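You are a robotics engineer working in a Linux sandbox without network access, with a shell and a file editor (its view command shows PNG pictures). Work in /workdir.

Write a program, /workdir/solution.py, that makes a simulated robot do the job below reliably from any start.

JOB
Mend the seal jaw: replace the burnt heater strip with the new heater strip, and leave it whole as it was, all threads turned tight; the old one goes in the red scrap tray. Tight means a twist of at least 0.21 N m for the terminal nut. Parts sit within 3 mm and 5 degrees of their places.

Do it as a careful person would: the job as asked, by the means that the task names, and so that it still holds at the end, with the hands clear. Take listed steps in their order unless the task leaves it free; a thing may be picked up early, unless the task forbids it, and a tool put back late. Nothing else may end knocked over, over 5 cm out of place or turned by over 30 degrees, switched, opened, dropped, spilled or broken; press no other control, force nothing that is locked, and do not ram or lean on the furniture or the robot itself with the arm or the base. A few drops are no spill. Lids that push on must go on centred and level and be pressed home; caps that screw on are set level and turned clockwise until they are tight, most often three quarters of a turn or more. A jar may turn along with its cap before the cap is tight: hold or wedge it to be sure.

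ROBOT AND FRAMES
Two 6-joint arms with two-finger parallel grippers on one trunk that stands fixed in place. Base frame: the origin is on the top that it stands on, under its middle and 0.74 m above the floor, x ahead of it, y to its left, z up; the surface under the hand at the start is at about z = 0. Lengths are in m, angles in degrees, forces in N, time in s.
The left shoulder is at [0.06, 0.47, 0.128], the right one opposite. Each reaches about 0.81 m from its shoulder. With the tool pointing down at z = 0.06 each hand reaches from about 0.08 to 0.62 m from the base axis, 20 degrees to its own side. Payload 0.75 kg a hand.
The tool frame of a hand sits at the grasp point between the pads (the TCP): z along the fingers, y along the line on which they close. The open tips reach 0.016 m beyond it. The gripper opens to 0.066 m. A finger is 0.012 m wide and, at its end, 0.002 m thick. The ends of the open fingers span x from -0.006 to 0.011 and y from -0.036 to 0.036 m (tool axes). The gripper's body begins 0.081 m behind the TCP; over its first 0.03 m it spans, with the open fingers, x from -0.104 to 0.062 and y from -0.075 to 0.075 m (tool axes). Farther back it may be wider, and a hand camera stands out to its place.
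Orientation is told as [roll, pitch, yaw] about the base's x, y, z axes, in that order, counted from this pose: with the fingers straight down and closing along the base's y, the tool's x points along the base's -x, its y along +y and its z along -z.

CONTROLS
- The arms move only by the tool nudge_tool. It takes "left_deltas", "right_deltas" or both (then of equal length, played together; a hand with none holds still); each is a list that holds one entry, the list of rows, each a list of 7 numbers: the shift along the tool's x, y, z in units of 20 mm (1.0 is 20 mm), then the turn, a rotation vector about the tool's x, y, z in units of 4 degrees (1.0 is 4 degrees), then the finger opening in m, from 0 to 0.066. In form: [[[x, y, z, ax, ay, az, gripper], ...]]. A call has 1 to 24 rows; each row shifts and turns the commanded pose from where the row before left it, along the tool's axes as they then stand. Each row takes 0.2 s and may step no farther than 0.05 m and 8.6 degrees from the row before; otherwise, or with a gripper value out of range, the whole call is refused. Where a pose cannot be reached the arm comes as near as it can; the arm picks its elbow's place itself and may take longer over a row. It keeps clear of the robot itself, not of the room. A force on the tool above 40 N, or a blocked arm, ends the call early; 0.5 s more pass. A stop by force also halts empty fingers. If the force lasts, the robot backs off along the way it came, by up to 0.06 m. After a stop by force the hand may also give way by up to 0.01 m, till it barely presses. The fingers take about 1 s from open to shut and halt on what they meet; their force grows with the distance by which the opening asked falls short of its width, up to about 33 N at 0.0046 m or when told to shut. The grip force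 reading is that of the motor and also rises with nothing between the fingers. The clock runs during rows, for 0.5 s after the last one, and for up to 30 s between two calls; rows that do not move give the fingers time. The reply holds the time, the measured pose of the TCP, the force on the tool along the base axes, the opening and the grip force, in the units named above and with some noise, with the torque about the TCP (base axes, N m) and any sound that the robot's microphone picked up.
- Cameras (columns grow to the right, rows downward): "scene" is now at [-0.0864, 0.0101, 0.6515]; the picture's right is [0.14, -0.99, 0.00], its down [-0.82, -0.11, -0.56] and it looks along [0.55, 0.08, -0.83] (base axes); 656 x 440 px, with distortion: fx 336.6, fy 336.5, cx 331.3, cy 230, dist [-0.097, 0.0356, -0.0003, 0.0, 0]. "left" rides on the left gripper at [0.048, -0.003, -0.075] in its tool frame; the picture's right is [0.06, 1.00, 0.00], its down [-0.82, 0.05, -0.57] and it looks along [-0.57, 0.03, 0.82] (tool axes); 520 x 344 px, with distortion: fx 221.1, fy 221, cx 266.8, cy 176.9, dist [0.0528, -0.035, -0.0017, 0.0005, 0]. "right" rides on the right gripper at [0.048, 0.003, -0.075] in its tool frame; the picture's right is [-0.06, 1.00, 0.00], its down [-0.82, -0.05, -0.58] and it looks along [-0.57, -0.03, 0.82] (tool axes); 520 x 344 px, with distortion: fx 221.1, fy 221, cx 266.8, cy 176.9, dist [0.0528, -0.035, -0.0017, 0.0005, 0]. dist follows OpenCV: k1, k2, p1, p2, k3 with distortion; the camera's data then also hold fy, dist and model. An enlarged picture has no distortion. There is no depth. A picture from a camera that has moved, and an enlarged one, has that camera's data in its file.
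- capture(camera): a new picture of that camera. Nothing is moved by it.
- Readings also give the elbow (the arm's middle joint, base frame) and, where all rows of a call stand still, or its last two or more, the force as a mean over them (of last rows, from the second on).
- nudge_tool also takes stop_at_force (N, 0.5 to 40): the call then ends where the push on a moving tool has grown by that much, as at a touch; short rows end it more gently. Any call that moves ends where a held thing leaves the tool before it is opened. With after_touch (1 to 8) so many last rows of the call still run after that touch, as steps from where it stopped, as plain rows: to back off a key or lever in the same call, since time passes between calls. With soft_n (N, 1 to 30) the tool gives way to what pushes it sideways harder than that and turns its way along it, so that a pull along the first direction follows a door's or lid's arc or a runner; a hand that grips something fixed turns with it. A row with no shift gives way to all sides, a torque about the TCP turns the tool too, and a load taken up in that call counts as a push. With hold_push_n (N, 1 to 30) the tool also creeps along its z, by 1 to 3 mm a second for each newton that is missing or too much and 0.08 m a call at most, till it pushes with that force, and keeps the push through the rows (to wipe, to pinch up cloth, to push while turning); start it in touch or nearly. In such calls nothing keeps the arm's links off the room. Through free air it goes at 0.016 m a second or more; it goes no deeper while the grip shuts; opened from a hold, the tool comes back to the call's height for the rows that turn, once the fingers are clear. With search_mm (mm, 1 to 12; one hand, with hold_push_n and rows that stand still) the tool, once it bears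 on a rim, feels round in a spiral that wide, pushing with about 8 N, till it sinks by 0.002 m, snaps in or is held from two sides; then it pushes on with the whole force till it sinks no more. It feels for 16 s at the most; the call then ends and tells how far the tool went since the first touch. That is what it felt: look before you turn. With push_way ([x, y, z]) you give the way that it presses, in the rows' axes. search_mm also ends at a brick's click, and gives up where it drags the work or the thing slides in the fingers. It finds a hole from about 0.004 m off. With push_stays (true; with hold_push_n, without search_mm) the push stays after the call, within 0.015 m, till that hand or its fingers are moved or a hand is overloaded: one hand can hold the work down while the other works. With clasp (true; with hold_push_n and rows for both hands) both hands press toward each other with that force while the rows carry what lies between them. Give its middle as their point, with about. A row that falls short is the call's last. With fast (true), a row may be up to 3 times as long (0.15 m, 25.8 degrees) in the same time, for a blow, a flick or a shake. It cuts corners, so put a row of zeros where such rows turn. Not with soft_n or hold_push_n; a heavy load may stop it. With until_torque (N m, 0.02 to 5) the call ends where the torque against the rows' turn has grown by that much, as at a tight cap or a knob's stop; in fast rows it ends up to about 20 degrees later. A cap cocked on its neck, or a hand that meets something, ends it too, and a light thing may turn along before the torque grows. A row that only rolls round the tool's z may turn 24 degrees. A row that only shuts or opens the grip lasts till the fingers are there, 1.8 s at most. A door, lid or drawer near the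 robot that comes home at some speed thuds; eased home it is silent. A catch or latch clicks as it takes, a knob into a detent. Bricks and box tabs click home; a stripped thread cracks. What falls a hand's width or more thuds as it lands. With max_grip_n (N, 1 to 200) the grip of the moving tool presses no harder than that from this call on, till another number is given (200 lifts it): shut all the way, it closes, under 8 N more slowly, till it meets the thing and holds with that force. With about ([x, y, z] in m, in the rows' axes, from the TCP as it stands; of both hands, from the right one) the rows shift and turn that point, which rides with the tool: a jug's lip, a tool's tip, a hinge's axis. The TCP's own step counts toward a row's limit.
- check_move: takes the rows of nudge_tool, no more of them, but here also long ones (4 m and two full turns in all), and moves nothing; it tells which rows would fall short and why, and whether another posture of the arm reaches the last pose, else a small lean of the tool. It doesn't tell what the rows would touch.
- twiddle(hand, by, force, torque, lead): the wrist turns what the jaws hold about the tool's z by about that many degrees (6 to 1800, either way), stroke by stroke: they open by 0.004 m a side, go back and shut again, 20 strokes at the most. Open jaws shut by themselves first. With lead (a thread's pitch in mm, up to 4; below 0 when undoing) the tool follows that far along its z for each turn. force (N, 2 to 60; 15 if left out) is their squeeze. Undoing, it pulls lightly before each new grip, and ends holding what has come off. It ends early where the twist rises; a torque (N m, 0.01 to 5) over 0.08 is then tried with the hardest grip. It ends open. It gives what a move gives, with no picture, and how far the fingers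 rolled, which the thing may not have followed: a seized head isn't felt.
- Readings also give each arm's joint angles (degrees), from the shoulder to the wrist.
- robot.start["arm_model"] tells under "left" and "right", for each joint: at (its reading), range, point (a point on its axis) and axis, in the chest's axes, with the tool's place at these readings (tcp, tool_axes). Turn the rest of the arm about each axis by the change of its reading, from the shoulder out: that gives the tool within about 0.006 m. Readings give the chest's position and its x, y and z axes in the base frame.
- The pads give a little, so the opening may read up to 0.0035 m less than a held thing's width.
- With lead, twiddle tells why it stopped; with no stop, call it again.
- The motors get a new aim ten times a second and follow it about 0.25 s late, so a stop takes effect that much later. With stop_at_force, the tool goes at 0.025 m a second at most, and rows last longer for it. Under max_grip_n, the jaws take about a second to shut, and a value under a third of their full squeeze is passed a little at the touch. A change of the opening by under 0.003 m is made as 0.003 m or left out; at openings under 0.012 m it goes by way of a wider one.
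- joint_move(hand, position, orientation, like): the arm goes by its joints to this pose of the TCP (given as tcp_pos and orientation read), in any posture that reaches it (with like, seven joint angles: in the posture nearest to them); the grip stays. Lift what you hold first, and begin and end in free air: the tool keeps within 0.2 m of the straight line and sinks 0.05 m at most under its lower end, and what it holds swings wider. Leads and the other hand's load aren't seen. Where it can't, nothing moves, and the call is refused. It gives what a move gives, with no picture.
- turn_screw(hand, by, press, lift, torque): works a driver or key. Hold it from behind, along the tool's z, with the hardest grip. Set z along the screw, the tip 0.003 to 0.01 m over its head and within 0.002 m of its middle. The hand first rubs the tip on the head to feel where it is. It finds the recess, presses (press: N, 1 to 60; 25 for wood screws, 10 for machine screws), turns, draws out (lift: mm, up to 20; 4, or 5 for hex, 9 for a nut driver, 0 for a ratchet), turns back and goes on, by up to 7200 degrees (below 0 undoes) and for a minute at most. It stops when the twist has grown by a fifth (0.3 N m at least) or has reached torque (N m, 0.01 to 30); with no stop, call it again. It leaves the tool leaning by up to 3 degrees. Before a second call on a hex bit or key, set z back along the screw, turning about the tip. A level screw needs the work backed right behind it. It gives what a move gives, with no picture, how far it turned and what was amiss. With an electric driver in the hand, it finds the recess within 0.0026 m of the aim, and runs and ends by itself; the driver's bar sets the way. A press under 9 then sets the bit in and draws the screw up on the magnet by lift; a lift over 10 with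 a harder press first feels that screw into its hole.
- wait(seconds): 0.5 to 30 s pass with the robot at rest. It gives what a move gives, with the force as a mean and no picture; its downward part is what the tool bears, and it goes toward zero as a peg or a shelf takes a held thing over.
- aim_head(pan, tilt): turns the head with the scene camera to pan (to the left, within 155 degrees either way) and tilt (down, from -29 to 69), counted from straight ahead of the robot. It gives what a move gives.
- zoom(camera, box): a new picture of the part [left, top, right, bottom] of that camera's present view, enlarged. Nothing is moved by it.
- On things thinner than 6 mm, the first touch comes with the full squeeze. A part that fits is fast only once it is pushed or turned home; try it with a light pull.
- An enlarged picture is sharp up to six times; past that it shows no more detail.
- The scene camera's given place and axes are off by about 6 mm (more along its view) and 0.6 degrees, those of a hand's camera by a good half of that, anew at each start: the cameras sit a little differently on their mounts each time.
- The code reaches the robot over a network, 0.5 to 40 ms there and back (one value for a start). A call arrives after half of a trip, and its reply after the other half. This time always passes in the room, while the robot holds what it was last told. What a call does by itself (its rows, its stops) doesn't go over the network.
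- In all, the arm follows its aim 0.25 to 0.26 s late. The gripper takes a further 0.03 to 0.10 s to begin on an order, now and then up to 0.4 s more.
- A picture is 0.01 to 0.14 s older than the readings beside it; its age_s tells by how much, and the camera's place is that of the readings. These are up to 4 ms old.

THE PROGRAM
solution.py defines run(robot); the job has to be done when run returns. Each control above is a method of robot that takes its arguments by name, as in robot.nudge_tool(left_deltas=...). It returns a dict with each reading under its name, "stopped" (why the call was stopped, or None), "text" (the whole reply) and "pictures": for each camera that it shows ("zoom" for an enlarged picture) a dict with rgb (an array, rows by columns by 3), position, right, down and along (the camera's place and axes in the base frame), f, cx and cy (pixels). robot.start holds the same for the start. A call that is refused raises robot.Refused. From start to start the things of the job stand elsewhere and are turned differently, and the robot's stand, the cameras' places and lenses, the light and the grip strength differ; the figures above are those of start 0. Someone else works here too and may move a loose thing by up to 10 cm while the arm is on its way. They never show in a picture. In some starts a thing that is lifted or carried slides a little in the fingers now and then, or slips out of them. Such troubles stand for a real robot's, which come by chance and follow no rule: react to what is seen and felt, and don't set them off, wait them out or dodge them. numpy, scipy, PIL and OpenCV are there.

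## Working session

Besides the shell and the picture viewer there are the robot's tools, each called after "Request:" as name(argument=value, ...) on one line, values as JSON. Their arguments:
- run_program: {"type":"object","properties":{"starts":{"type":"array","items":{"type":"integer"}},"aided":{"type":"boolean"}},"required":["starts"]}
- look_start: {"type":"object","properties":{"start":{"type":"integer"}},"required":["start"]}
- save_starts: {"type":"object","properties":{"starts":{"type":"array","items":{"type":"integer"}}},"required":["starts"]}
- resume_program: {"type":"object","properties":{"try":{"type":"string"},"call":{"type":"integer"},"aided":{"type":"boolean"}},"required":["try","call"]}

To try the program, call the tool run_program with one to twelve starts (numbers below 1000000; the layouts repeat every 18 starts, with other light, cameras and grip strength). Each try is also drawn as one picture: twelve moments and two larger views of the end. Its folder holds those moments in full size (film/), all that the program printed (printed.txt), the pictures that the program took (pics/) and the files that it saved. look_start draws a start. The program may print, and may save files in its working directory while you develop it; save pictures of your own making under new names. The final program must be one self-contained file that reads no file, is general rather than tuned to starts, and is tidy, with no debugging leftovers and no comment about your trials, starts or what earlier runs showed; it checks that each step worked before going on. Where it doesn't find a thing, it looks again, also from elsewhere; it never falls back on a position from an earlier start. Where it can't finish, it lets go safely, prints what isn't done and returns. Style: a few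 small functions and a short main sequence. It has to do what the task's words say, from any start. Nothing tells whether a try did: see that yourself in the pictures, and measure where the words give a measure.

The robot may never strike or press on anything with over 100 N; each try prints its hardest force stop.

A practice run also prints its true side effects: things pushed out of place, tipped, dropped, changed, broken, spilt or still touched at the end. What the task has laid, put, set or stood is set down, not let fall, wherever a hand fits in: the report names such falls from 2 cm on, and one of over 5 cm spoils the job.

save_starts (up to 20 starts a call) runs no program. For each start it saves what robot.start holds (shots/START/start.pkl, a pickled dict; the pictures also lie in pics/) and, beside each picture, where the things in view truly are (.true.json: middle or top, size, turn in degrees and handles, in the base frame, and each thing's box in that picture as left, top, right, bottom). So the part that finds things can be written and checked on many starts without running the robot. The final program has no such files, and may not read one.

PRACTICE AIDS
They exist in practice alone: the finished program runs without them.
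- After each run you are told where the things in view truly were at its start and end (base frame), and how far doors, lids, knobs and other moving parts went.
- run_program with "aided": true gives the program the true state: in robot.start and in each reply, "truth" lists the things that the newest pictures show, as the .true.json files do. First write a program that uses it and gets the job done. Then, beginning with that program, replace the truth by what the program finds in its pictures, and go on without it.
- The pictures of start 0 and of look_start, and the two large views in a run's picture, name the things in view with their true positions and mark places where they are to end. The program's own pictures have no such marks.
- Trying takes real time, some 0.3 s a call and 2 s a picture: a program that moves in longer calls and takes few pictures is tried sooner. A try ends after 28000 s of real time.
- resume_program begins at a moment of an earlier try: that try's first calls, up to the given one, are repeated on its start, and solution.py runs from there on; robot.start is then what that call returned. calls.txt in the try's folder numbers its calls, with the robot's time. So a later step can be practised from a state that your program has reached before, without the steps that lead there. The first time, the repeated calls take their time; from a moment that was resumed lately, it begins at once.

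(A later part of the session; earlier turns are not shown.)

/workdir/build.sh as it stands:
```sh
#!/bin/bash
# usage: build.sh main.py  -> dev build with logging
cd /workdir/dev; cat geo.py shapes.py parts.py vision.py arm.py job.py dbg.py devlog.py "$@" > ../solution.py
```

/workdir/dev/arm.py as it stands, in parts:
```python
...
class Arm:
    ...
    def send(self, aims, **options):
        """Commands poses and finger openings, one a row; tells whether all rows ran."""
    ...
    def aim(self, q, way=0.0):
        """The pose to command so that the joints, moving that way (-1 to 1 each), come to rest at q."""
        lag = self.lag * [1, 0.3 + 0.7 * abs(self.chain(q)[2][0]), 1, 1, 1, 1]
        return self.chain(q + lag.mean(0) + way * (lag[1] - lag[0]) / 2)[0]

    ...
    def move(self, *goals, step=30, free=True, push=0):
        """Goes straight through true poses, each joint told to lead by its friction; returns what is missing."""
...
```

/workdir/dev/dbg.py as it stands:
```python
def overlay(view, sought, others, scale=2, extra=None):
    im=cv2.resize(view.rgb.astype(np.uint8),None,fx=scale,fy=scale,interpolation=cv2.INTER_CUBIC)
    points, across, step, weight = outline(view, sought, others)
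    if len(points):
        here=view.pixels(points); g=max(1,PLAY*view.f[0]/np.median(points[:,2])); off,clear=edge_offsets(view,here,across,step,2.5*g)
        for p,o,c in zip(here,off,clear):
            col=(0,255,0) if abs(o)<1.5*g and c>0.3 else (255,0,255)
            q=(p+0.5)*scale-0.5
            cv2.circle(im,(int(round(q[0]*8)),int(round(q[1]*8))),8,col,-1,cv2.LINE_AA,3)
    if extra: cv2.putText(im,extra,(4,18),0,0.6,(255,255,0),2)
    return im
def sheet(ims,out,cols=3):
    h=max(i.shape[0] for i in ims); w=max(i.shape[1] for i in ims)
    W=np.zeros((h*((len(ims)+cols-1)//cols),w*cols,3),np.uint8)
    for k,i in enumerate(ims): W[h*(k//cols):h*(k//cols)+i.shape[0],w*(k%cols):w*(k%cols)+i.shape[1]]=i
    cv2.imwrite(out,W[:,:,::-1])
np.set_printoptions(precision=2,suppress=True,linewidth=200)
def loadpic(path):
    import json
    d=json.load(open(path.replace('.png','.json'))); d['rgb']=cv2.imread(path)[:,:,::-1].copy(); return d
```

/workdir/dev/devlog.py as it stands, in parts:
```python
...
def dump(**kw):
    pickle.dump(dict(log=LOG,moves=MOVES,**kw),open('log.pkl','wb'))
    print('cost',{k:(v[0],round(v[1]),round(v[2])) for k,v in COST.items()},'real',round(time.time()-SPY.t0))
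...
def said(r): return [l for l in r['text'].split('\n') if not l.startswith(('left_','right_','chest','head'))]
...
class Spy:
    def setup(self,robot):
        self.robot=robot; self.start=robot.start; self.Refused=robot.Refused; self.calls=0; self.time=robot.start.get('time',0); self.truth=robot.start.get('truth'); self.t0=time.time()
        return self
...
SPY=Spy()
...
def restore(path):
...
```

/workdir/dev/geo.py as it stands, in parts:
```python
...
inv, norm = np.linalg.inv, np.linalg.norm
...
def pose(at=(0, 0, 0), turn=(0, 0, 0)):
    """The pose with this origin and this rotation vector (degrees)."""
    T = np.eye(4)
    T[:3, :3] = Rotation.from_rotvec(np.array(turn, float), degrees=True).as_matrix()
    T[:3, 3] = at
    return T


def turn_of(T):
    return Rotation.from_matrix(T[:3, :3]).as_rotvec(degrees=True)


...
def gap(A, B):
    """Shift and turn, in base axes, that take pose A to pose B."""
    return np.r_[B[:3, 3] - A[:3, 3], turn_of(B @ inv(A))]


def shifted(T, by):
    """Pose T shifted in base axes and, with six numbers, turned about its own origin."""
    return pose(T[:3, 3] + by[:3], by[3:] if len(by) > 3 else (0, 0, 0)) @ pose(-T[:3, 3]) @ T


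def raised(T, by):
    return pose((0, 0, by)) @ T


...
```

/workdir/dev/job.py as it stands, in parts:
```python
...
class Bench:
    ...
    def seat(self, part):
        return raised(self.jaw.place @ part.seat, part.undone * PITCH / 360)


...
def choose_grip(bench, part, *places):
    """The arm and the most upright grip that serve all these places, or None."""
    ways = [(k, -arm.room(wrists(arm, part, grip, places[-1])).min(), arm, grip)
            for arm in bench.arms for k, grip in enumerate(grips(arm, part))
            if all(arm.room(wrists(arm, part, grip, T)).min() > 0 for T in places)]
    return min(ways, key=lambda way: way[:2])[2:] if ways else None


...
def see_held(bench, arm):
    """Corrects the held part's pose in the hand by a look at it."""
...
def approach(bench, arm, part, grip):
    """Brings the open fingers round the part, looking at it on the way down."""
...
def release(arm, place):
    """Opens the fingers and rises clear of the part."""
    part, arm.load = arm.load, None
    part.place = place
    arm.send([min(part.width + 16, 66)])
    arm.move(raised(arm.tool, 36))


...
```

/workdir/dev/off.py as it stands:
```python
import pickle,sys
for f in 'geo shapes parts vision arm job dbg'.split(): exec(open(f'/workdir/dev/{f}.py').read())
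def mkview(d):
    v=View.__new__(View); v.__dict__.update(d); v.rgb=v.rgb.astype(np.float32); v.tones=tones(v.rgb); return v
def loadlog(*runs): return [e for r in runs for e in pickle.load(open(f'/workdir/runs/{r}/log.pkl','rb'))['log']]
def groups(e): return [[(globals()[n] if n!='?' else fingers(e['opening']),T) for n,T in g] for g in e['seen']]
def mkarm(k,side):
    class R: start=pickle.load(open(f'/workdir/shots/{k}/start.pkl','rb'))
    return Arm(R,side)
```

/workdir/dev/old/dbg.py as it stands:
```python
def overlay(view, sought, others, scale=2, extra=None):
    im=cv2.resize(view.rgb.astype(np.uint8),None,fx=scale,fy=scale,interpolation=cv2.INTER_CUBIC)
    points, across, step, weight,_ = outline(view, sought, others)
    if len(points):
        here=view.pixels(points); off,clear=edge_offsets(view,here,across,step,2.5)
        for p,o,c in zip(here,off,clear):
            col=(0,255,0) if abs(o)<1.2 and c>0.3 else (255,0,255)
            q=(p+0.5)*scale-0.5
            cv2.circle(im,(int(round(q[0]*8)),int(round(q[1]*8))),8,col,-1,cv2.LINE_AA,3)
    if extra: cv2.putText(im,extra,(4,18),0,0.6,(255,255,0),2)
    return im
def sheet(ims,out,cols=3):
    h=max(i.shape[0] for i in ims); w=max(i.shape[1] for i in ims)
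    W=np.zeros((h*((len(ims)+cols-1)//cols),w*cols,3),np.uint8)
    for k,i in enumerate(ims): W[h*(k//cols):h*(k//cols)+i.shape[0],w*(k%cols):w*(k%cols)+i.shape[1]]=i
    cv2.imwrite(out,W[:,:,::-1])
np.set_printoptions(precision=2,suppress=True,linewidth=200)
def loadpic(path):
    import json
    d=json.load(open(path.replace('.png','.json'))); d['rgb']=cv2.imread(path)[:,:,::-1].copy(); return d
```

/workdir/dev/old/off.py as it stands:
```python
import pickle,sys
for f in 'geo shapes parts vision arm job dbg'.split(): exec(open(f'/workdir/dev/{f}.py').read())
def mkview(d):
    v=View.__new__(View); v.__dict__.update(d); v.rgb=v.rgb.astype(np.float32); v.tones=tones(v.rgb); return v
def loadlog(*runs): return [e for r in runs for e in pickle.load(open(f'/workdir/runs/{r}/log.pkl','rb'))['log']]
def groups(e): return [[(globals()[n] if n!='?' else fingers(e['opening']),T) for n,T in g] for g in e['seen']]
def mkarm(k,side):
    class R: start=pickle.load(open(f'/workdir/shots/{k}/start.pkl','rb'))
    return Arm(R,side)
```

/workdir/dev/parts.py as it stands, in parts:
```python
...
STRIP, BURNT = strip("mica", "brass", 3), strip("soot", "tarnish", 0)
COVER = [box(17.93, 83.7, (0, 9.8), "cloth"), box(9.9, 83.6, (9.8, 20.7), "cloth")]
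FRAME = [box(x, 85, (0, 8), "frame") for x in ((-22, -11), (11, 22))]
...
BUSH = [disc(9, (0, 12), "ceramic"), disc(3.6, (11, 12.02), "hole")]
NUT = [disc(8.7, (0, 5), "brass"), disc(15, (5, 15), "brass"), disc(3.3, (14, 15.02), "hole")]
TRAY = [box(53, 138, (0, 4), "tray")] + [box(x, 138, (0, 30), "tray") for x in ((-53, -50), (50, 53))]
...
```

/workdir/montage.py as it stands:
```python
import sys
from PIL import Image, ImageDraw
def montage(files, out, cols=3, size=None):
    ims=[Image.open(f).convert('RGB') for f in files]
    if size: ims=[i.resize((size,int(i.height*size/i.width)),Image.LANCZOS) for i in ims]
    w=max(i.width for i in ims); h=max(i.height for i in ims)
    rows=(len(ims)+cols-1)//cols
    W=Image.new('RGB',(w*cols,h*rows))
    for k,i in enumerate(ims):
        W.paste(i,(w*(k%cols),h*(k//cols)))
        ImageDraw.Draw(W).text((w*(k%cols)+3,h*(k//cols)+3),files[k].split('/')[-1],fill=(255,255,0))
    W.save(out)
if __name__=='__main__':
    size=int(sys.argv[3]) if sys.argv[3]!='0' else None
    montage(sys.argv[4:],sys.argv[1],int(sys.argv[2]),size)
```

```bash
cd /workdir/dev; cat > e23.py <<'EOF'
def run(robot):
    robot=SPY.setup(robot); bench=restore('/workdir/runs/025_start16/state195.pkl'); T=bench.T; part=bench.burnt
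    try:
        arm,grip=choose_grip(bench,part,part.place,raised(bench.tray.place,4))
        def tr():
            return [(t['centre'],t['yaw'],t['tilt']) for t in SPY.truth if 'burnt' in t['name']]
        def look():
            h=arm.held; ok=see_held(bench,arm); seen=arm.held; arm.held=h; return (inv(h)@seen)[1:3,3],turn_of(inv(h)@seen)[0].round(1)
        for trial,(amp,rise,step) in enumerate(((2,4,30),(2,4,3),(3,4,4),(1.2,4,30),(-1.5,0,12),(2,2,30))*2):
            approach(bench,arm,part,grip)
            arm.send([arm.aim(arm.q)]*2)
            arm.load=part; arm.held=pose((inv(arm.tool) @ part.place @ grip)[:3, 3] * (1, 0, 1)) @ inv(grip); part.seated=False
            t0=arm.tool; arm.send([0],max_grip_n=200); t1=arm.tool
            goals=[shifted(t1,np.r_[0,amp*(-1)**k,z]) for k,z in enumerate(range(rise,30,rise))]+[raised(t1,30)] if rise else [shifted(t1,np.r_[0,amp,z]) for z in(4,30)]
            try: miss=arm.move(*goals,step=step,free=False)
            except Trouble as e: print(e,said(arm.reply)); return
            l=look()
            print(amp,rise,step,'went',gap(t1,arm.tool),tr(),l)
            miss=arm.move(t1,step=12,free=False,push=3)
            release(arm,bench.seat(part)); part.seated=True
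    finally:
        dump()
EOF
cd ..; ./build.sh e23.py
```

```text
(no output)
```

Request:
resume_program(try="025_start16", call=195, aided=true)

```text
start 16: the program ran to its end; ended at 508 s after 182 calls; force stops 0; side effects: none; picture: runs/027_start16/film.png
truly, at the start (base frame, m): new heater strip middle [0.301, -0.313, 0.005], turned -173.0 degrees; seal cover middle [0.25, -0.1, 0.047], turned -90.0 degrees; clamp frame middle [0.25, -0.1, 0.05], turned -90.0 degrees; terminal nut middle [0.25, 0.0, 0.073], turned -90.0 degrees; terminal nut middle [0.25, -0.2, 0.073], turned -90.0 degrees; red scrap tray top [0.36, 0.18, 0.004], turned -90.0 degrees; leaflet middle [0.582, -0.151, 0.133], turned -87.0 degrees; red scrap tray middle [0.36, 0.18, 0.015], turned -90.0 degrees
truly, at the end (base frame, m): new heater strip middle [0.301, -0.313, 0.005], turned -173.0 degrees; seal cover middle [0.322, -0.444, 0.011], turned -90.0 degrees; clamp frame middle [0.414, -0.12, 0.004], turned -91.0 degrees; ceramic bush middle [0.209, 0.099, 0.006], turned -91.0 degrees; ceramic bush middle [0.232, -0.379, 0.006], turned -90.0 degrees; terminal nut middle [0.346, -0.019, 0.008], turned 33.0 degrees; terminal nut middle [0.163, -0.269, 0.008], turned 38.0 degrees; burnt heater strip middle [0.249, -0.099, 0.041], turned -90.0 degrees; red scrap tray middle [0.36, 0.18, 0.015], turned -90.0 degrees; leaflet middle [0.582, -0.151, 0.133], turned -87.0 degrees
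2 4 30 went [-0.33  0.99 16.81  0.64  0.25  0.14] [([0.249, -0.1, 0.056], -90.0, 6)] (array([ 0.12, -1.5 ]), np.float64(5.0))
2 4 3 went [-1.28  0.96 24.83  0.44  0.12  0.01] [([0.249, -0.1, 0.065], -90.0, 2)] (array([-0.36, -0.51]), np.float64(1.6))
3 4 4 went [-0.52  2.29 23.99  0.59  0.    0.1 ] [([0.25, -0.099, 0.065], -90.0, 0)] (array([-0.36,  0.01]), np.float64(0.3))
1.2 4 30 went [-0.29  1.12 18.52  0.72  0.38  0.02] [([0.249, -0.1, 0.059], -90.0, 6)] (array([ 0.1 , -0.95]), np.float64(4.6))
-1.5 0 12 went [ 0.2   0.76 25.76  0.52  0.04  0.18] [([0.25, -0.101, 0.066], -90.0, 0)] (array([-0.38,  0.04]), np.float64(0.3))
2 2 30 went [-0.94  1.28 27.14  0.47  0.25  0.03] [([0.249, -0.1, 0.068], -90.0, 3)] (array([ 0.31, -0.82]), np.float64(2.7))
2 4 30 went [-1.09  0.48 23.74  0.54  0.13 -0.2 ] [([0.249, -0.1, 0.064], -90.0, 7)] (array([ 0.2 , -1.44]), np.float64(5.9))
2 4 3 went [-0.76  1.6  27.97  0.52  0.18 -0.02] [([0.249, -0.099, 0.069], -90.0, 1)] (array([-0.45, -0.26]), np.float64(0.6))
the burnt strip is not in the fingers ['time: 507.9']
cost {'nudge_tool': (99, 232, 171), 'capture': (29, 29, 0), 'zoom': (52, 31, 0), 'wait': (1, 2, 2), 'joint_move': (1, 1, 1)} real 309
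```

```bash
cd /workdir; tail -8 runs/027_start16/notes.txt | cut -c1-300; tail -12 runs/027_start16/calls.txt | cut -c1-400; grep -h "^SLIP" runs/*/notes.txt | cut -c1-250; grep -l "left the tool" runs/*/notes.txt
```

```text
touch [ 0.15 -0.33  0.72 -0.36 -0.05 -0.16]
  [355] t=486.6 BURNT share 0.96 x [ 0.   -0.45 -0.26  0.6   0.01  0.23] sd [0.05 0.67 0.41 0.25 0.19 0.05]
  [355] t=486.6 BURNT share 0.98 x [ 0.01 -1.06 -0.32  0.71  0.01  0.24] sd [0.05 0.87 0.47 0.28 0.19 0.05]
  [362] t=493.0 BASE+BURNT share 0.98 x [-0.01 -0.14 -0.49 -0.13  0.38 -0.03] sd [0.04 0.45 0.2  0.15 0.1  0.04]
  [366] t=495.1 BASE+BURNT share 0.98 x [ 0.09 -0.13  0.27  0.02  0.24  0.08] sd [0.05 0.47 0.19 0.13 0.09 0.04]
touch [ 0.83 -0.71  0.89 -0.37 -0.12 -0.08]
!! 372 ['time: 505.6', "left joints allow a turn about the tool's z of: [150.0, -190.0]", 'stopped in row 18 (left hand): the held thing left the tool; the commanded pose is now the measured one']
SLIP burnt strip from [ 250.09 -100.73   36.  ] at [250.23 -99.6   65.09] now [('new heater strip', [0.301, -0.313, 0.005], -173.0, 0), ('burnt heater strip', [0.249, -0.099, 0.041], -90.0, 0)]
366 495.1 s zoom
367 496.9 s nudge_tool
368 498.2 s nudge_tool
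369 499.6 s nudge_tool
370 500.5 s nudge_tool
371 501.6 s nudge_tool
372 505.6 s nudge_tool
373 505.7 s capture
374 507.2 s wait
375 507.2 s capture
376 507.2 s capture
377 507.9 s joint_move
SLIP left nut from [302.96  50.76  71.93] at [303.8   48.94  89.69] now [('terminal nut', [0.3, 0.05, 0.079], 91.0, 0), ('terminal nut', [0.3, -0.15, 0.073], -90.0, 0)]
SLIP burnt strip from [ 250.09 -100.73   36.  ] at [ 249.99 -101.78   96.5 ] now [('new heater strip', [0.301, -0.313, 0.005], -173.0, 0), ('burnt heater strip', [0.244, -0.101, 0.062], -86.0, 13)]
SLIP burnt strip from [ 250.09 -100.73   36.  ] at [250.23 -99.6   65.09] now [('new heater strip', [0.301, -0.313, 0.005], -173.0, 0), ('burnt heater strip', [0.249, -0.099, 0.041], -90.0, 0)]
runs/019_start0/notes.txt
runs/020_start9/notes.txt
runs/021_start1/notes.txt
runs/021_start15/notes.txt
runs/022_start1/notes.txt
runs/022_start15/notes.txt
runs/024_start15/notes.txt
runs/025_start15/notes.txt
runs/025_start16/notes.txt
runs/027_start16/notes.txt
```

```bash
cd /workdir; for r in 019_start0 020_start9 021_start1 021_start15 022_start1 022_start15 024_start15; do echo "## $r"; grep -B4 -A1 "left the tool" runs/$r/notes.txt | cut -c1-220; done; grep -c . runs/025_start1/notes.txt; for r in runs/02[25]_*; do grep -E "(COVER|FRAME|STRIP|BURNT|NUT|BUSH) share" $r/notes.txt | grep -v "+" | awk -v r=$r '{s=$0; sub(/.*x \[/,"",s); sub(/\].*/,"",s); n=split(s,a," "); t=$0; sub(/.*sd \[/,"",t); split(t,b," "); if ((a[2]>2.2||a[2]<-2.2||a[3]>2.2||a[3]<-2.2) && b[5]<0.25 && b[5]>0.15 && b[1]<0.12) print r,$0}' ; done | cut -c1-200
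```

```text
## 019_start0
spot new strip (array([ 146.57, -247.31,   -0.01]), np.float64(-27.55985495912003))
  [19] t=31.1 STRIP share 0.95 x [ 2.37  4.16  1.42  1.56 -2.17  4.7 ] sd [0.2  0.36 0.43 0.36 0.48 0.03]
  [23] t=32.9 STRIP share 0.97 x [ 0.01  0.09  0.15  0.06 -0.09  0.06] sd [0.17 0.34 0.31 0.25 0.36 0.03]
shut new strip 13.299999999999999 [ 0.57  0.   16.7 ]
!! 30 ['time: 42.9', "right joints allow a turn about the tool's z of: [170.0, -180.0]", 'stopped in row 5 (right hand): the held thing left the tool; the commanded pose is now the measured one']
TROUBLE 31 the new strip is not in the fingers
## 020_start9
fetch left nut left [ -0.  -0. -90.]
  [70] t=150.6 BASE+BURNT+COVER+FRAME+B share 0.70 x [ 0.15  1.19  0.13  0.26 -0.14  0.04] sd [0.07 0.07 0.21 0.11 0.06 0.05]
  [73] t=152.8 BASE+BURNT+COVER+FRAME+B share 0.75 x [-0.64 -0.22 -0.08 -0.1   0.09 -0.02] sd [0.07 0.06 0.19 0.09 0.07 0.05]
stroke -3287 3.5 [-1.51 -5.96 17.62] -0.11
!! 80 ['time: 170.9', "left joints allow a turn about the tool's z of: [260.0, -80.0]", 'stopped in row 6 (left hand): the held thing left the tool; the commanded pose is now the measured one']
stroke -3406 0.0 [-7.49 -2.11 17.21] -0.02
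--
  [129] t=266.4 BASE+BURNT+COVER+FRAME+B share 0.75 x [-0.44  0.06 -0.18  0.05  0.03 -0.02] sd [0.07 0.07 0.21 0.11 0.06 0.05]
  [132] t=269.3 BASE+BURNT+COVER+FRAME+B share 0.74 x [-0.13 -0.08  0.51 -0.05 -0.01  0.02] sd [0.07 0.06 0.19 0.09 0.07 0.05]
stroke -4523 4.8 [-1.12 -4.89 18.06] -0.1
stroke -4687 3.8 [-1.51 -5.6  18.15] -0.08
!! 144 ['time: 297.9', "left joints allow a turn about the tool's z of: [250.0, -90.0]", 'stops so far: 3, the hardest at 40 N', 'stopped in row 5 (left hand): the held thing left the tool; the commanded pose is now the 
stroke -4793 0.0 [-6.69 -1.44 17.33] -0.01
--
fetch left nut left [ -0.  -0. -90.]
  [160] t=323.8 BASE+BURNT+COVER+FRAME+B share 0.76 x [ 0.04 -0.02 -0.55  0.05  0.   -0.02] sd [0.07 0.07 0.21 0.12 0.07 0.05]
  [163] t=326.1 BASE+BURNT+COVER+FRAME+B share 0.76 x [-0.05  0.21  0.06 -0.02  0.03  0.02] sd [0.07 0.06 0.18 0.08 0.07 0.05]
stroke -4980 4.5 [-1.27 -5.45 19.26] -0.08
!! 170 ['time: 343.5', "left joints allow a turn about the tool's z of: [240.0, -100.0]", 'stops so far: 4, the hardest at 40 N', 'stopped in row 5 (left hand): the held thing left the tool; the commanded pose is now the
stroke -5077 0.0 [-5.88 -0.78 18.83] 0.01
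## 021_start1
fetch right nut right [ 0. -0. 90.]
  [220] t=444.8 BASE+BURNT+COVER+FRAME+B share 0.57 x [-0.3  -0.06  0.08  0.05 -0.23  0.01] sd [0.17 0.06 0.18 0.12 0.2  0.05]
  [223] t=447.4 BASE+BURNT+COVER+FRAME+B share 0.63 x [ 0.11  0.25 -0.09  0.06 -0.1  -0.01] sd [0.14 0.06 0.15 0.1  0.17 0.05]
TROUBLE 229 the right nut is not in the fingers
!! 231 ['time: 461.9', "right joints allow a turn about the tool's z of: [40.0, -300.0]", 'stops so far: 1', 'stopped in row 3 (right hand): the held thing left the tool; the commanded pose is now the measured one']
TROUBLE 232 the right arm was stopped on its way
## 021_start15
spot left nut (array([259.34, 159.63,   0.  ]), np.float64(-0.0008345862133477347))
fetch right nut right [ 0. -0. 90.]
  [204] t=424.3 BASE+BURNT+COVER+FRAME+B share 0.71 x [-0.01 -0.18 -0.16 -0.11 -0.03 -0.01] sd [0.08 0.06 0.18 0.11 0.1  0.05]
  [207] t=427.0 BASE+BURNT+COVER+FRAME+B share 0.65 x [-0.04 -0.24 -0.17  0.03  0.02 -0.02] sd [0.13 0.06 0.16 0.1  0.15 0.05]
!! 211 ['time: 434.5', "right joints allow a turn about the tool's z of: [120.0, -220.0]", 'stopped in row 6 (right hand): the held thing left the tool; the commanded pose is now the measured one']
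TROUBLE 212 the hand cannot turn round the right nut
--
spot left nut (array([259.34, 159.63,   0.  ]), np.float64(-0.0008345862133477347))
fetch right nut right [ 0. -0. 90.]
  [224] t=447.3 BASE+BURNT+COVER+FRAME+B share 0.57 x [ 0.06 -0.1   0.03  0.12  0.03  0.03] sd [0.08 0.06 0.18 0.12 0.1  0.05]
  [227] t=449.7 BASE+BURNT+COVER+FRAME+B share 0.60 x [ 0.17  0.    0.06  0.06  0.12 -0.01] sd [0.12 0.07 0.17 0.1  0.14 0.05]
!! 229 ['time: 454.6', "right joints allow a turn about the tool's z of: [120.0, -220.0]", 'stopped in row 6 (right hand): the held thing left the tool; the commanded pose is now the measured one']
TROUBLE 230 the hand cannot turn round the right nut
## 022_start1
fetch cover right [ 0. -0. 90.]
  [183] t=321.4 BASE+BURNT+COVER share 0.87 x [-0.23 -0.83 -0.27 -0.03  0.16  0.01] sd [0.04 0.3  0.25 0.14 0.08 0.04]
  [187] t=323.6 BASE+BURNT+COVER share 0.95 x [-0.02 -0.06 -0.09  0.01  0.05 -0.03] sd [0.03 0.34 0.19 0.13 0.08 0.04]
shut cover 19.099999999999998 [-0.    0.   28.21]
!! 194 ['time: 334.4', "right joints allow a turn about the tool's z of: [200.0, -140.0]", 'stopped in row 5 (right hand): the held thing left the tool; the commanded pose is now the measured one']
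TROUBLE 195 the cover is not in the fingers
## 022_start15
  [205] t=341.7 BASE+BURNT share 0.98 x [ 1.93  0.48  0.73 -0.04  0.14  0.24] sd [0.05 0.39 0.27 0.17 0.11 0.04]
  [209] t=344.1 BASE+BURNT share 0.99 x [-0.59 -0.18 -0.27  0.07  0.09 -0.02] sd [0.05 0.44 0.2  0.14 0.1  0.04]
shut burnt strip 13.299999999999999 [-0.37  0.   16.82]
TROUBLE 213 the burnt strip is stuck
!! 214 ['time: 352.7', "left joints allow a turn about the tool's z of: [150.0, -190.0]", 'stopped in row 5 (left hand): the held thing left the tool; the commanded pose is now the measured one']
TROUBLE 215 the burnt strip is not in the fingers
## 024_start15
  [216] t=348.4 BURNT share 0.97 x [ 0.03 -0.2   0.02  0.22 -0.01 -0.06] sd [0.06 0.69 0.52 0.32 0.2  0.05]
  [216] t=348.4 BURNT share 0.96 x [ 0.02 -0.57  0.06  0.34 -0.01 -0.06] sd [0.06 0.91 0.63 0.37 0.2  0.05]
  [224] t=355.2 BASE+BURNT share 0.94 x [-0.4   0.63  0.18  0.14 -1.12  0.05] sd [0.06 0.45 0.29 0.18 0.11 0.04]
  [228] t=357.4 BASE+BURNT share 0.93 x [-0.18  0.01  0.02 -0.07 -0.61  0.07] sd [0.05 0.45 0.22 0.15 0.1  0.04]
!! 232 ['time: 363.4', "left joints allow a turn about the tool's z of: [140.0, -200.0]", 'stopped in row 3 (left hand): the held thing left the tool; the commanded pose is now the measured one']
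292
runs/022_start1   [64] t=136.2 NUT share 1.00 x [-0.05 -2.89  0.97  0.23 -0.01 -0.  ] sd [0.11 0.29 0.43 0.47 0.2  0.01]
runs/022_start1   [64] t=136.2 NUT share 1.00 x [-0.04 -2.82  0.91  1.21 -0.   -0.  ] sd [0.11 0.49 0.52 1.44 0.2  0.01]
runs/022_start2   [489] t=779.4 NUT share 1.00 x [ 0.02  0.78 -2.64  5.57  0.01 -0.  ] sd [0.11 0.56 0.56 1.39 0.2  0.01]
runs/022_start9   [61] t=132.3 NUT share 0.98 x [ 0.02  4.28 -0.16  1.95  0.    0.  ] sd [0.11 0.44 0.51 1.39 0.2  0.01]
runs/025_start1   [333] t=491.9 FRAME share 0.91 x [ 0.01 -0.63 -4.28 -0.18 -0.01 -0.22] sd [0.04 0.37 0.16 0.13 0.18 0.04]
runs/025_start1   [333] t=491.9 FRAME share 0.91 x [ 0.01 -0.71 -4.4  -0.09 -0.   -0.22] sd [0.03 0.4  0.16 0.13 0.18 0.04]
runs/025_start11   [286] t=433.0 COVER share 0.77 x [-0.    3.04  2.15  0.73 -0.    0.08] sd [0.06 0.92 0.28 0.4  0.18 0.07]
runs/025_start14   [285] t=432.7 COVER share 0.69 x [ 0.01  7.09  2.31 -0.56  0.06 -0.07] sd [0.07 1.02 0.31 0.47 0.17 0.08]
runs/025_start3   [191] t=327.0 COVER share 0.70 x [ 0.18  5.14 -1.14 -1.76  0.09 -0.5 ] sd [0.09 1.57 0.35 0.52 0.17 0.13]
runs/025_start4   [558] t=750.1 FRAME share 0.05 x [ 0.03 -2.4  -0.19  1.24  0.01 -0.12] sd [0.04 1.27 0.16 0.27 0.2  0.07]
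runs/025_start4   [562] t=753.9 FRAME share 0.05 x [  0.02 -10.91  -0.39   1.18  -0.01  -0.13] sd [0.04 1.04 0.17 0.22 0.2  0.06]
runs/025_start9   [195] t=330.1 COVER share 0.68 x [ 0.07  3.55  0.02 -1.46  0.02 -0.27] sd [0.08 1.91 0.43 0.68 0.18 0.12]
runs/025_start9   [292] t=436.8 COVER share 0.81 x [ 0.31  5.17 -0.35 -1.54  0.08 -0.47] sd [0.08 1.57 0.43 0.61 0.18 0.11]
```

```bash
cd /workdir; sed -n 325,345p runs/025_start4/notes.txt | cut -c1-200; ls runs/025_start4/fit05[56]*; python3 -c "
import cv2,numpy as np,glob
fs=[sorted(glob.glob('runs/025_start4/fit%04d*'%k))[-1] for k in (558,562,568)]
ims=[cv2.imread(f) for f in fs]; print([i.shape for i in ims])
w=max(i.shape[1] for i in ims)
W=np.vstack([np.pad(i,((0,0),(0,w-i.shape[1]),(0,0))) for i in ims]); cv2.imwrite('pics/m.png',W)"
```

```text
spot left bush (array([170.13, 108.97,   0.  ]), np.float64(-0.0005273430129253759))
  [542] t=732.1 NUT share 0.99 x [-0.18  1.61 -0.01  0.    0.03  0.1 ] sd [0.23 0.23 0.3  0.49 0.49 2.39]
spot right nut (array([ 210.38, -259.78,    0.  ]), np.float64(-0.0001887530641999866))
  [543] t=732.1 NUT share 1.00 x [ 0.81 -0.39 -0.01  0.01  0.05 -0.17] sd [0.23 0.18 0.3  0.49 0.49 2.35]
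spot left nut (array([210.03, 154.61,   0.  ]), np.float64(-0.00015170028449438001))
fetch frame right [ 0. -0. 90.]
  [547] t=739.1 FRAME share 0.60 x [-12.77 -21.3   -0.03  -0.43   0.24  -0.28] sd [0.1  1.04 0.46 0.53 0.84 0.11]
  [551] t=741.4 FRAME share 0.59 x [-0.58 -4.98 -0.01  0.24 -0.57 -0.15] sd [0.04 0.91 0.2  0.28 0.81 0.07]
shut frame 43.1 [ 0.24  0.   16.6 ] [-0.1 -0.3  0.1]
lift 0 [ 0.49 -0.08  2.03  0.23 -0.16  0.02] 43.1
  [558] t=750.1 FRAME share 0.05 x [ 0.04 -0.03 -0.14  1.16  0.01 -0.11] sd [0.04 0.78 0.16 0.23 0.2  0.07]
  [558] t=750.1 FRAME share 0.05 x [ 0.03 -2.4  -0.19  1.24  0.01 -0.12] sd [0.04 1.27 0.16 0.27 0.2  0.07]
TROUBLE 558 the frame is not seen in the fingers
  [562] t=753.9 FRAME share 0.15 x [ 0.04  0.24 -0.12  1.22 -0.   -0.12] sd [0.04 0.68 0.15 0.19 0.2  0.05]
  [562] t=753.9 FRAME share 0.05 x [  0.02 -10.91  -0.39   1.18  -0.01  -0.13] sd [0.04 1.04 0.17 0.22 0.2  0.06]
down frame [350. -80.   0.] -0.0 [-0.75 -0.3  -4.18 -0.14  0.14  0.19] 43.1
  [568] t=759.3 FRAME share 0.17 x [ 1.37 -2.89  0.53 -0.15 -0.38 -0.2 ] sd [0.05 0.83 0.24 0.35 0.84 0.07]
TROUBLE 568 the frame is not seen where it was laid
  [572] t=765.5 TRAY share 0.96 x [-5.86  1.93 -0.09  0.05  0.17  0.04] sd [0.24 0.18 0.28 0.23 0.26 0.17]
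spot scrap tray (array([361.66, 224.72,  -0.  ]), np.float64(-0.5316789865116733))
  [573] t=765.5 BURNT share 0.57 x [-2.51 -2.28 -0.01  0.05  0.03 -0.32] sd [0.26 0.27 0.3  0.3  0.49 0.24]
runs/025_start4/fit0551_4.jpg
runs/025_start4/fit0558_5.jpg
runs/025_start4/fit0558_6.jpg
runs/025_start4/fit0562_7.jpg
runs/025_start4/fit0562_8.jpg
runs/025_start4/fit0568_9.jpg
[(347, 1560, 3), (347, 1560, 3), (347, 1560, 3)]
```

View /workdir/pics/m.png

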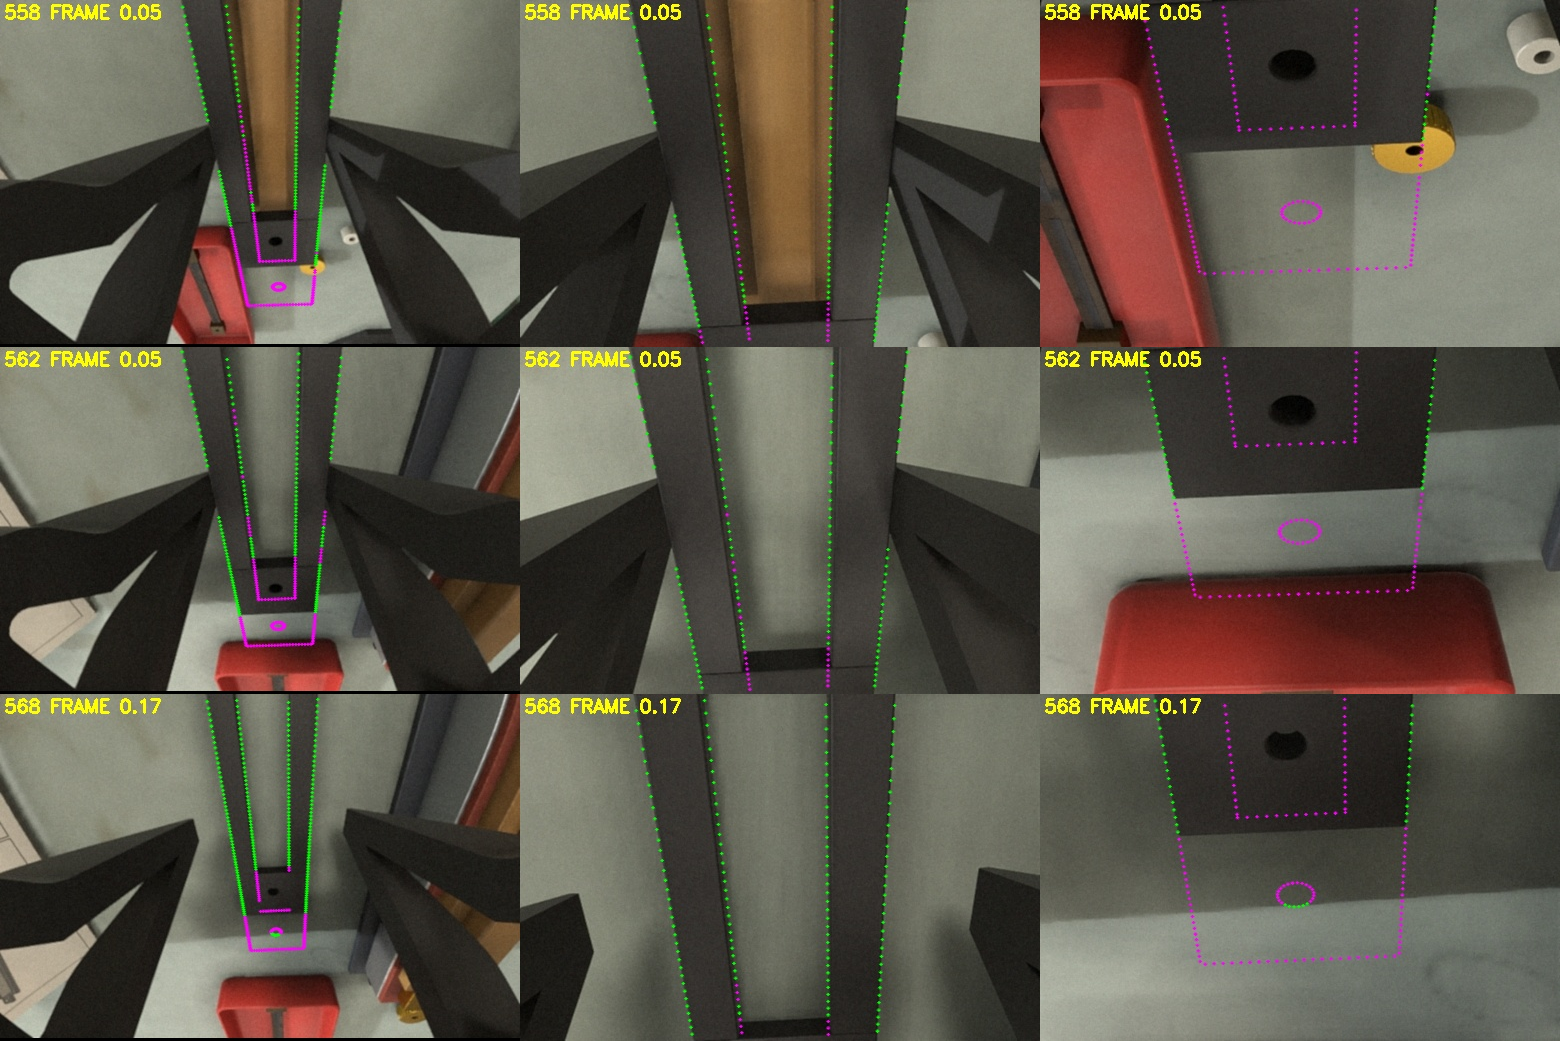

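```bash
cd /workdir; sed -n 311,326p runs/025_start4/notes.txt | cut -c1-200; ls runs/025_start4/fit05[234]*
```

```text
TROUBLE 523 the frame does not go down on its seat
  [527] t=720.2 FRAME share 0.92 x [-0.   -0.    0.92  1.62 -0.   -0.15] sd [0.03 0.35 0.14 0.12 0.18 0.04]
  [527] t=720.2 FRAME share 0.93 x [ 0.   -0.08  0.92  1.64 -0.   -0.15] sd [0.03 0.38 0.15 0.12 0.18 0.04]
down frame [350. -80.   0.] -0.0 [ 0.54 -0.29 -2.99 -0.15  0.11 -0.07] 43.1
  [533] t=725.7 FRAME share 0.95 x [ 0.53  1.09 -0.21 -0.11 -0.1   0.18] sd [0.04 0.42 0.23 0.19 0.5  0.04]
  [537] t=732.1 TRAY share 0.95 x [-5.86  1.93 -0.1   0.07  0.18  0.06] sd [0.24 0.18 0.28 0.23 0.26 0.17]
spot scrap tray (array([361.66, 224.72,  -0.  ]), np.float64(-0.5316789865116733))
  [538] t=732.1 BURNT share 0.57 x [-2.53 -2.3  -0.    0.08  0.03 -0.31] sd [0.26 0.27 0.3  0.3  0.49 0.24]
spot burnt strip (array([360.26, 224.87,   4.  ]), np.float64(-0.4234578890960814))
  [539] t=732.1 FRAME share 1.00 x [-1.07  0.32 -0.1   0.25  0.16 -0.19] sd [0.22 0.24 0.29 0.41 0.35 0.29]
spot frame (array([350.32, -79.59,   0.  ]), np.float64(0.10872727723541718))
  [540] t=732.1 BUSH share 1.00 x [-0.24  1.21 -0.02 -0.02 -0.03 -0.03] sd [0.21 0.18 0.3  0.48 0.49 2.41]
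spot right bush (array([ 170.8 , -213.96,    0.  ]), np.float64(-3.117758159461484e-05))
  [541] t=732.1 BUSH share 0.99 x [ 0.   -0.01 -0.01  0.05 -0.03 -0.07] sd [0.19 0.15 0.3  0.48 0.49 2.41]
spot left bush (array([170.13, 108.97,   0.  ]), np.float64(-0.0005273430129253759))
  [542] t=732.1 NUT share 0.99 x [-0.18  1.61 -0.01  0.    0.03  0.1 ] sd [0.23 0.23 0.3  0.49 0.49 2.39]
runs/025_start4/fit0527_3.jpg
runs/025_start4/fit0527_4.jpg
runs/025_start4/fit0533_5.jpg
runs/025_start4/fit0537_6.jpg
runs/025_start4/fit0538_7.jpg
runs/025_start4/fit0539_8.jpg
runs/025_start4/fit0540_9.jpg
runs/025_start4/fit0541_0.jpg
runs/025_start4/fit0542_1.jpg
runs/025_start4/fit0543_2.jpg
runs/025_start4/fit0547_3.jpg
```

```bash
cd /workdir/dev; cat > t23.py <<'EOF'
exec(open('off.py').read())
import glob,os,collections
D=collections.defaultdict(list)
for r in sorted(glob.glob('../runs/025_*')):
    run=os.path.basename(r)
    for e in loadlog(run):
        names=[n for n,T in e['seen'][0]]
        if e['tag']=='scene': kind='scene'
        elif len(names)>1 or names==['BASE']: kind='jaw'
        else:
            T=e['seen'][0][0][1]; loc=(e['mount']@T)[:3,3]; 
            w=dict(STRIP=14,BURNT=14,COVER=19.4,FRAME=44,BUSH=17.6,NUT=29.7,TRAY=0)[names[0]]
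            kind='held' if e['opening']<w+1 else 'loose'
        D[kind,'+'.join(n[:2] for n in names) if len(names)>1 else names[0]].append((round(e['share'],2),run[9:],e['call']))
for k,v in sorted(D.items()): v.sort(); print(k,len(v),'med',v[len(v)//2][0],' '.join(f'{a}({b}:{c})' for a,b,c in v[:8]))
EOF
python3 t23.py | cut -c1-220
```

```text
('held', 'BURNT') 40 med 0.97 0.84(14:227) 0.85(14:227) 0.87(15:261) 0.88(11:229) 0.88(15:261) 0.89(12:215) 0.89(12:215) 0.9(1:247)
('held', 'BUSH') 72 med 0.94 0.72(4:77) 0.73(4:77) 0.77(14:77) 0.77(14:77) 0.8(6:80) 0.81(6:80) 0.83(14:448) 0.84(1:148)
('held', 'COVER') 82 med 0.84 0.64(14:285) 0.65(3:195) 0.68(9:195) 0.69(12:189) 0.69(14:285) 0.7(14:193) 0.7(14:193) 0.7(14:319)
('held', 'FRAME') 80 med 0.93 0.05(4:558) 0.05(4:558) 0.05(4:562) 0.15(4:562) 0.84(4:514) 0.85(4:470) 0.85(4:514) 0.86(4:382)
('held', 'NUT') 72 med 0.98 0.83(4:60) 0.84(4:60) 0.85(0:138) 0.86(0:138) 0.87(0:60) 0.88(0:60) 0.89(1:474) 0.91(1:474)
('held', 'STRIP') 20 med 0.96 0.9(7:254) 0.9(7:254) 0.91(12:246) 0.91(12:246) 0.92(15:289) 0.93(14:255) 0.93(15:289) 0.93(6:261)
('jaw', 'BA+BU') 28 med 0.98 0.18(16:278) 0.2(16:263) 0.3(16:248) 0.54(16:233) 0.89(14:211) 0.92(14:207) 0.94(12:207) 0.95(12:203)
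('jaw', 'BA+BU+CO') 22 med 0.92 0.87(14:187) 0.88(1:181) 0.88(12:183) 0.89(11:183) 0.89(11:187) 0.89(12:179) 0.89(3:181) 0.89(6:193)
('jaw', 'BA+BU+CO+FR') 22 med 0.95 0.82(12:157) 0.85(14:159) 0.85(3:157) 0.86(3:153) 0.87(12:153) 0.88(16:151) 0.89(7:159) 0.91(14:155)
('jaw', 'BA+BU+CO+FR+BU') 24 med 0.95 0.93(0:149) 0.94(11:141) 0.94(14:139) 0.94(3:138) 0.95(1:138) 0.95(11:138) 0.95(12:134) 0.95(12:137)
('jaw', 'BA+BU+CO+FR+BU+BU+NU') 24 med 0.94 0.88(14:68) 0.88(14:71) 0.9(12:71) 0.91(12:68) 0.92(15:100) 0.92(3:72) 0.93(16:67) 0.93(7:70)
('jaw', 'BA+BU+CO+FR+BU+BU+NU+NU') 26 med 0.97 0.88(7:18) 0.9(14:18) 0.92(12:18) 0.93(15:68) 0.94(14:21) 0.95(0:18) 0.95(0:21) 0.95(15:21)
('jaw', 'BA+BU+CO+FR+BU+NU') 25 med 0.96 0.89(9:91) 0.93(3:86) 0.94(0:98) 0.94(7:89) 0.95(0:86) 0.95(11:87) 0.95(4:86) 0.95(6:89)
('jaw', 'BA+ST') 40 med 0.96 0.0(1:304) 0.0(11:323) 0.0(14:288) 0.0(4:325) 0.0(6:360) 0.03(4:285) 0.49(3:309) 0.51(3:324)
('jaw', 'BA+ST+CO') 21 med 0.87 0.73(4:428) 0.76(4:385) 0.76(4:517) 0.78(4:473) 0.79(11:354) 0.79(14:351) 0.79(14:399) 0.82(1:336)
('jaw', 'BA+ST+CO+FR') 12 med 0.88 0.82(14:410) 0.83(14:426) 0.84(1:364) 0.84(6:402) 0.85(7:342) 0.87(6:417) 0.88(11:365) 0.89(1:348)
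('jaw', 'BA+ST+CO+FR+BU') 12 med 0.88 0.8(7:349) 0.81(1:385) 0.81(6:443) 0.83(14:450) 0.84(1:371) 0.84(14:435) 0.88(7:364) 0.89(6:427)
('jaw', 'BA+ST+CO+FR+BU+BU') 12 med 0.9 0.65(7:391) 0.71(14:474) 0.83(14:457) 0.84(6:454) 0.85(7:375) 0.86(9:400) 0.9(9:385) 0.92(1:395)
('jaw', 'BA+ST+CO+FR+BU+BU+NU') 6 med 0.97 0.79(14:547) 0.87(7:452) 0.94(6:530) 0.97(9:459) 1.0(1:476) 1.0(11:489)
('jaw', 'BASE') 10 med 1.0 0.98(4:252) 0.99(14:258) 0.99(6:264) 1.0(1:276) 1.0(11:257) 1.0(12:249) 1.0(15:292) 1.0(3:277)
('loose', 'BURNT') 10 med 0.92 0.82(14:233) 0.88(12:229) 0.88(9:240) 0.89(4:231) 0.91(15:267) 0.92(6:244) 0.93(7:235) 0.94(11:235)
('loose', 'BUSH') 48 med 0.99 0.96(11:369) 0.96(3:149) 0.96(9:337) 0.97(11:154) 0.97(14:414) 0.97(4:82) 0.97(7:85) 0.97(7:353)
('loose', 'COVER') 48 med 0.84 0.04(12:313) 0.05(12:267) 0.05(12:283) 0.05(12:328) 0.16(12:298) 0.18(4:296) 0.71(15:311) 0.72(14:301)
('loose', 'FRAME') 42 med 0.95 0.0(15:335) 0.17(4:568) 0.59(4:551) 0.6(4:547) 0.87(6:379) 0.91(6:185) 0.92(4:418) 0.92(4:507)
('loose', 'NUT') 48 med 0.94 0.86(14:535) 0.86(4:65) 0.88(7:438) 0.89(1:398) 0.89(11:135) 0.89(14:65) 0.89(6:67) 0.9(1:135)
('loose', 'STRIP') 20 med 1.0 0.97(14:242) 0.98(11:240) 0.99(1:262) 0.99(12:238) 0.99(15:277) 0.99(7:244) 0.99(9:245) 0.99(9:249)
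('loose', 'TRAY') 10 med 0.99 0.6(1:243) 0.61(3:243) 0.84(7:225) 0.98(11:225) 0.99(14:223) 0.99(6:234) 1.0(12:219) 1.0(15:257)
('scene', 'BA+BU+CO+FR+BU+BU+NU+NU') 12 med 0.92 0.63(11:13) 0.8(1:13) 0.82(12:13) 0.86(9:13) 0.92(14:13) 0.92(16:13) 0.92(6:13) 0.94(0:13)
('scene', 'BURNT') 18 med 0.7 0.57(4:301) 0.57(4:405) 0.57(4:448) 0.57(4:538) 0.57(4:573) 0.58(4:494) 0.7(12:272) 0.7(12:288)
('scene', 'BUSH') 55 med 0.99 0.79(1:217) 0.84(1:218) 0.88(16:241) 0.88(16:256) 0.88(16:271) 0.9(16:226) 0.93(3:217) 0.93(3:299)
('scene', 'COVER') 13 med 0.94 0.64(1:214) 0.66(16:269) 0.67(16:239) 0.67(16:254) 0.67(4:302) 0.68(16:224) 0.94(3:214) 0.94(3:296)
('scene', 'FRAME') 26 med 0.99 0.0(15:341) 0.01(4:574) 0.54(1:215) 0.64(12:320) 0.66(12:274) 0.66(12:305) 0.69(12:290) 0.94(1:216)
('scene', 'NUT') 57 med 0.99 0.0(12:277) 0.85(1:220) 0.95(1:219) 0.95(12:293) 0.95(12:308) 0.96(4:306) 0.97(12:278) 0.97(12:323)
('scene', 'STRIP') 25 med 0.98 0.75(11:15) 0.75(3:295) 0.86(1:15) 0.89(1:213) 0.94(12:15) 0.95(14:15) 0.95(6:15) 0.97(3:15)
('scene', 'TRAY') 41 med 0.94 0.58(11:14) 0.67(1:14) 0.67(1:212) 0.8(6:14) 0.86(16:252) 0.87(0:180) 0.87(16:221) 0.87(16:267)
```

```bash
cd /workdir; python3 montage.py pics/m.png 3 560 $(for a in 11:13 11:14 4:301 1:215 12:274 16:224 12:272 1:217 1:243; do ls runs/025_start${a%:*}/fit$(printf %04d ${a#*:})_*; done)
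```

```text
(no output)
```

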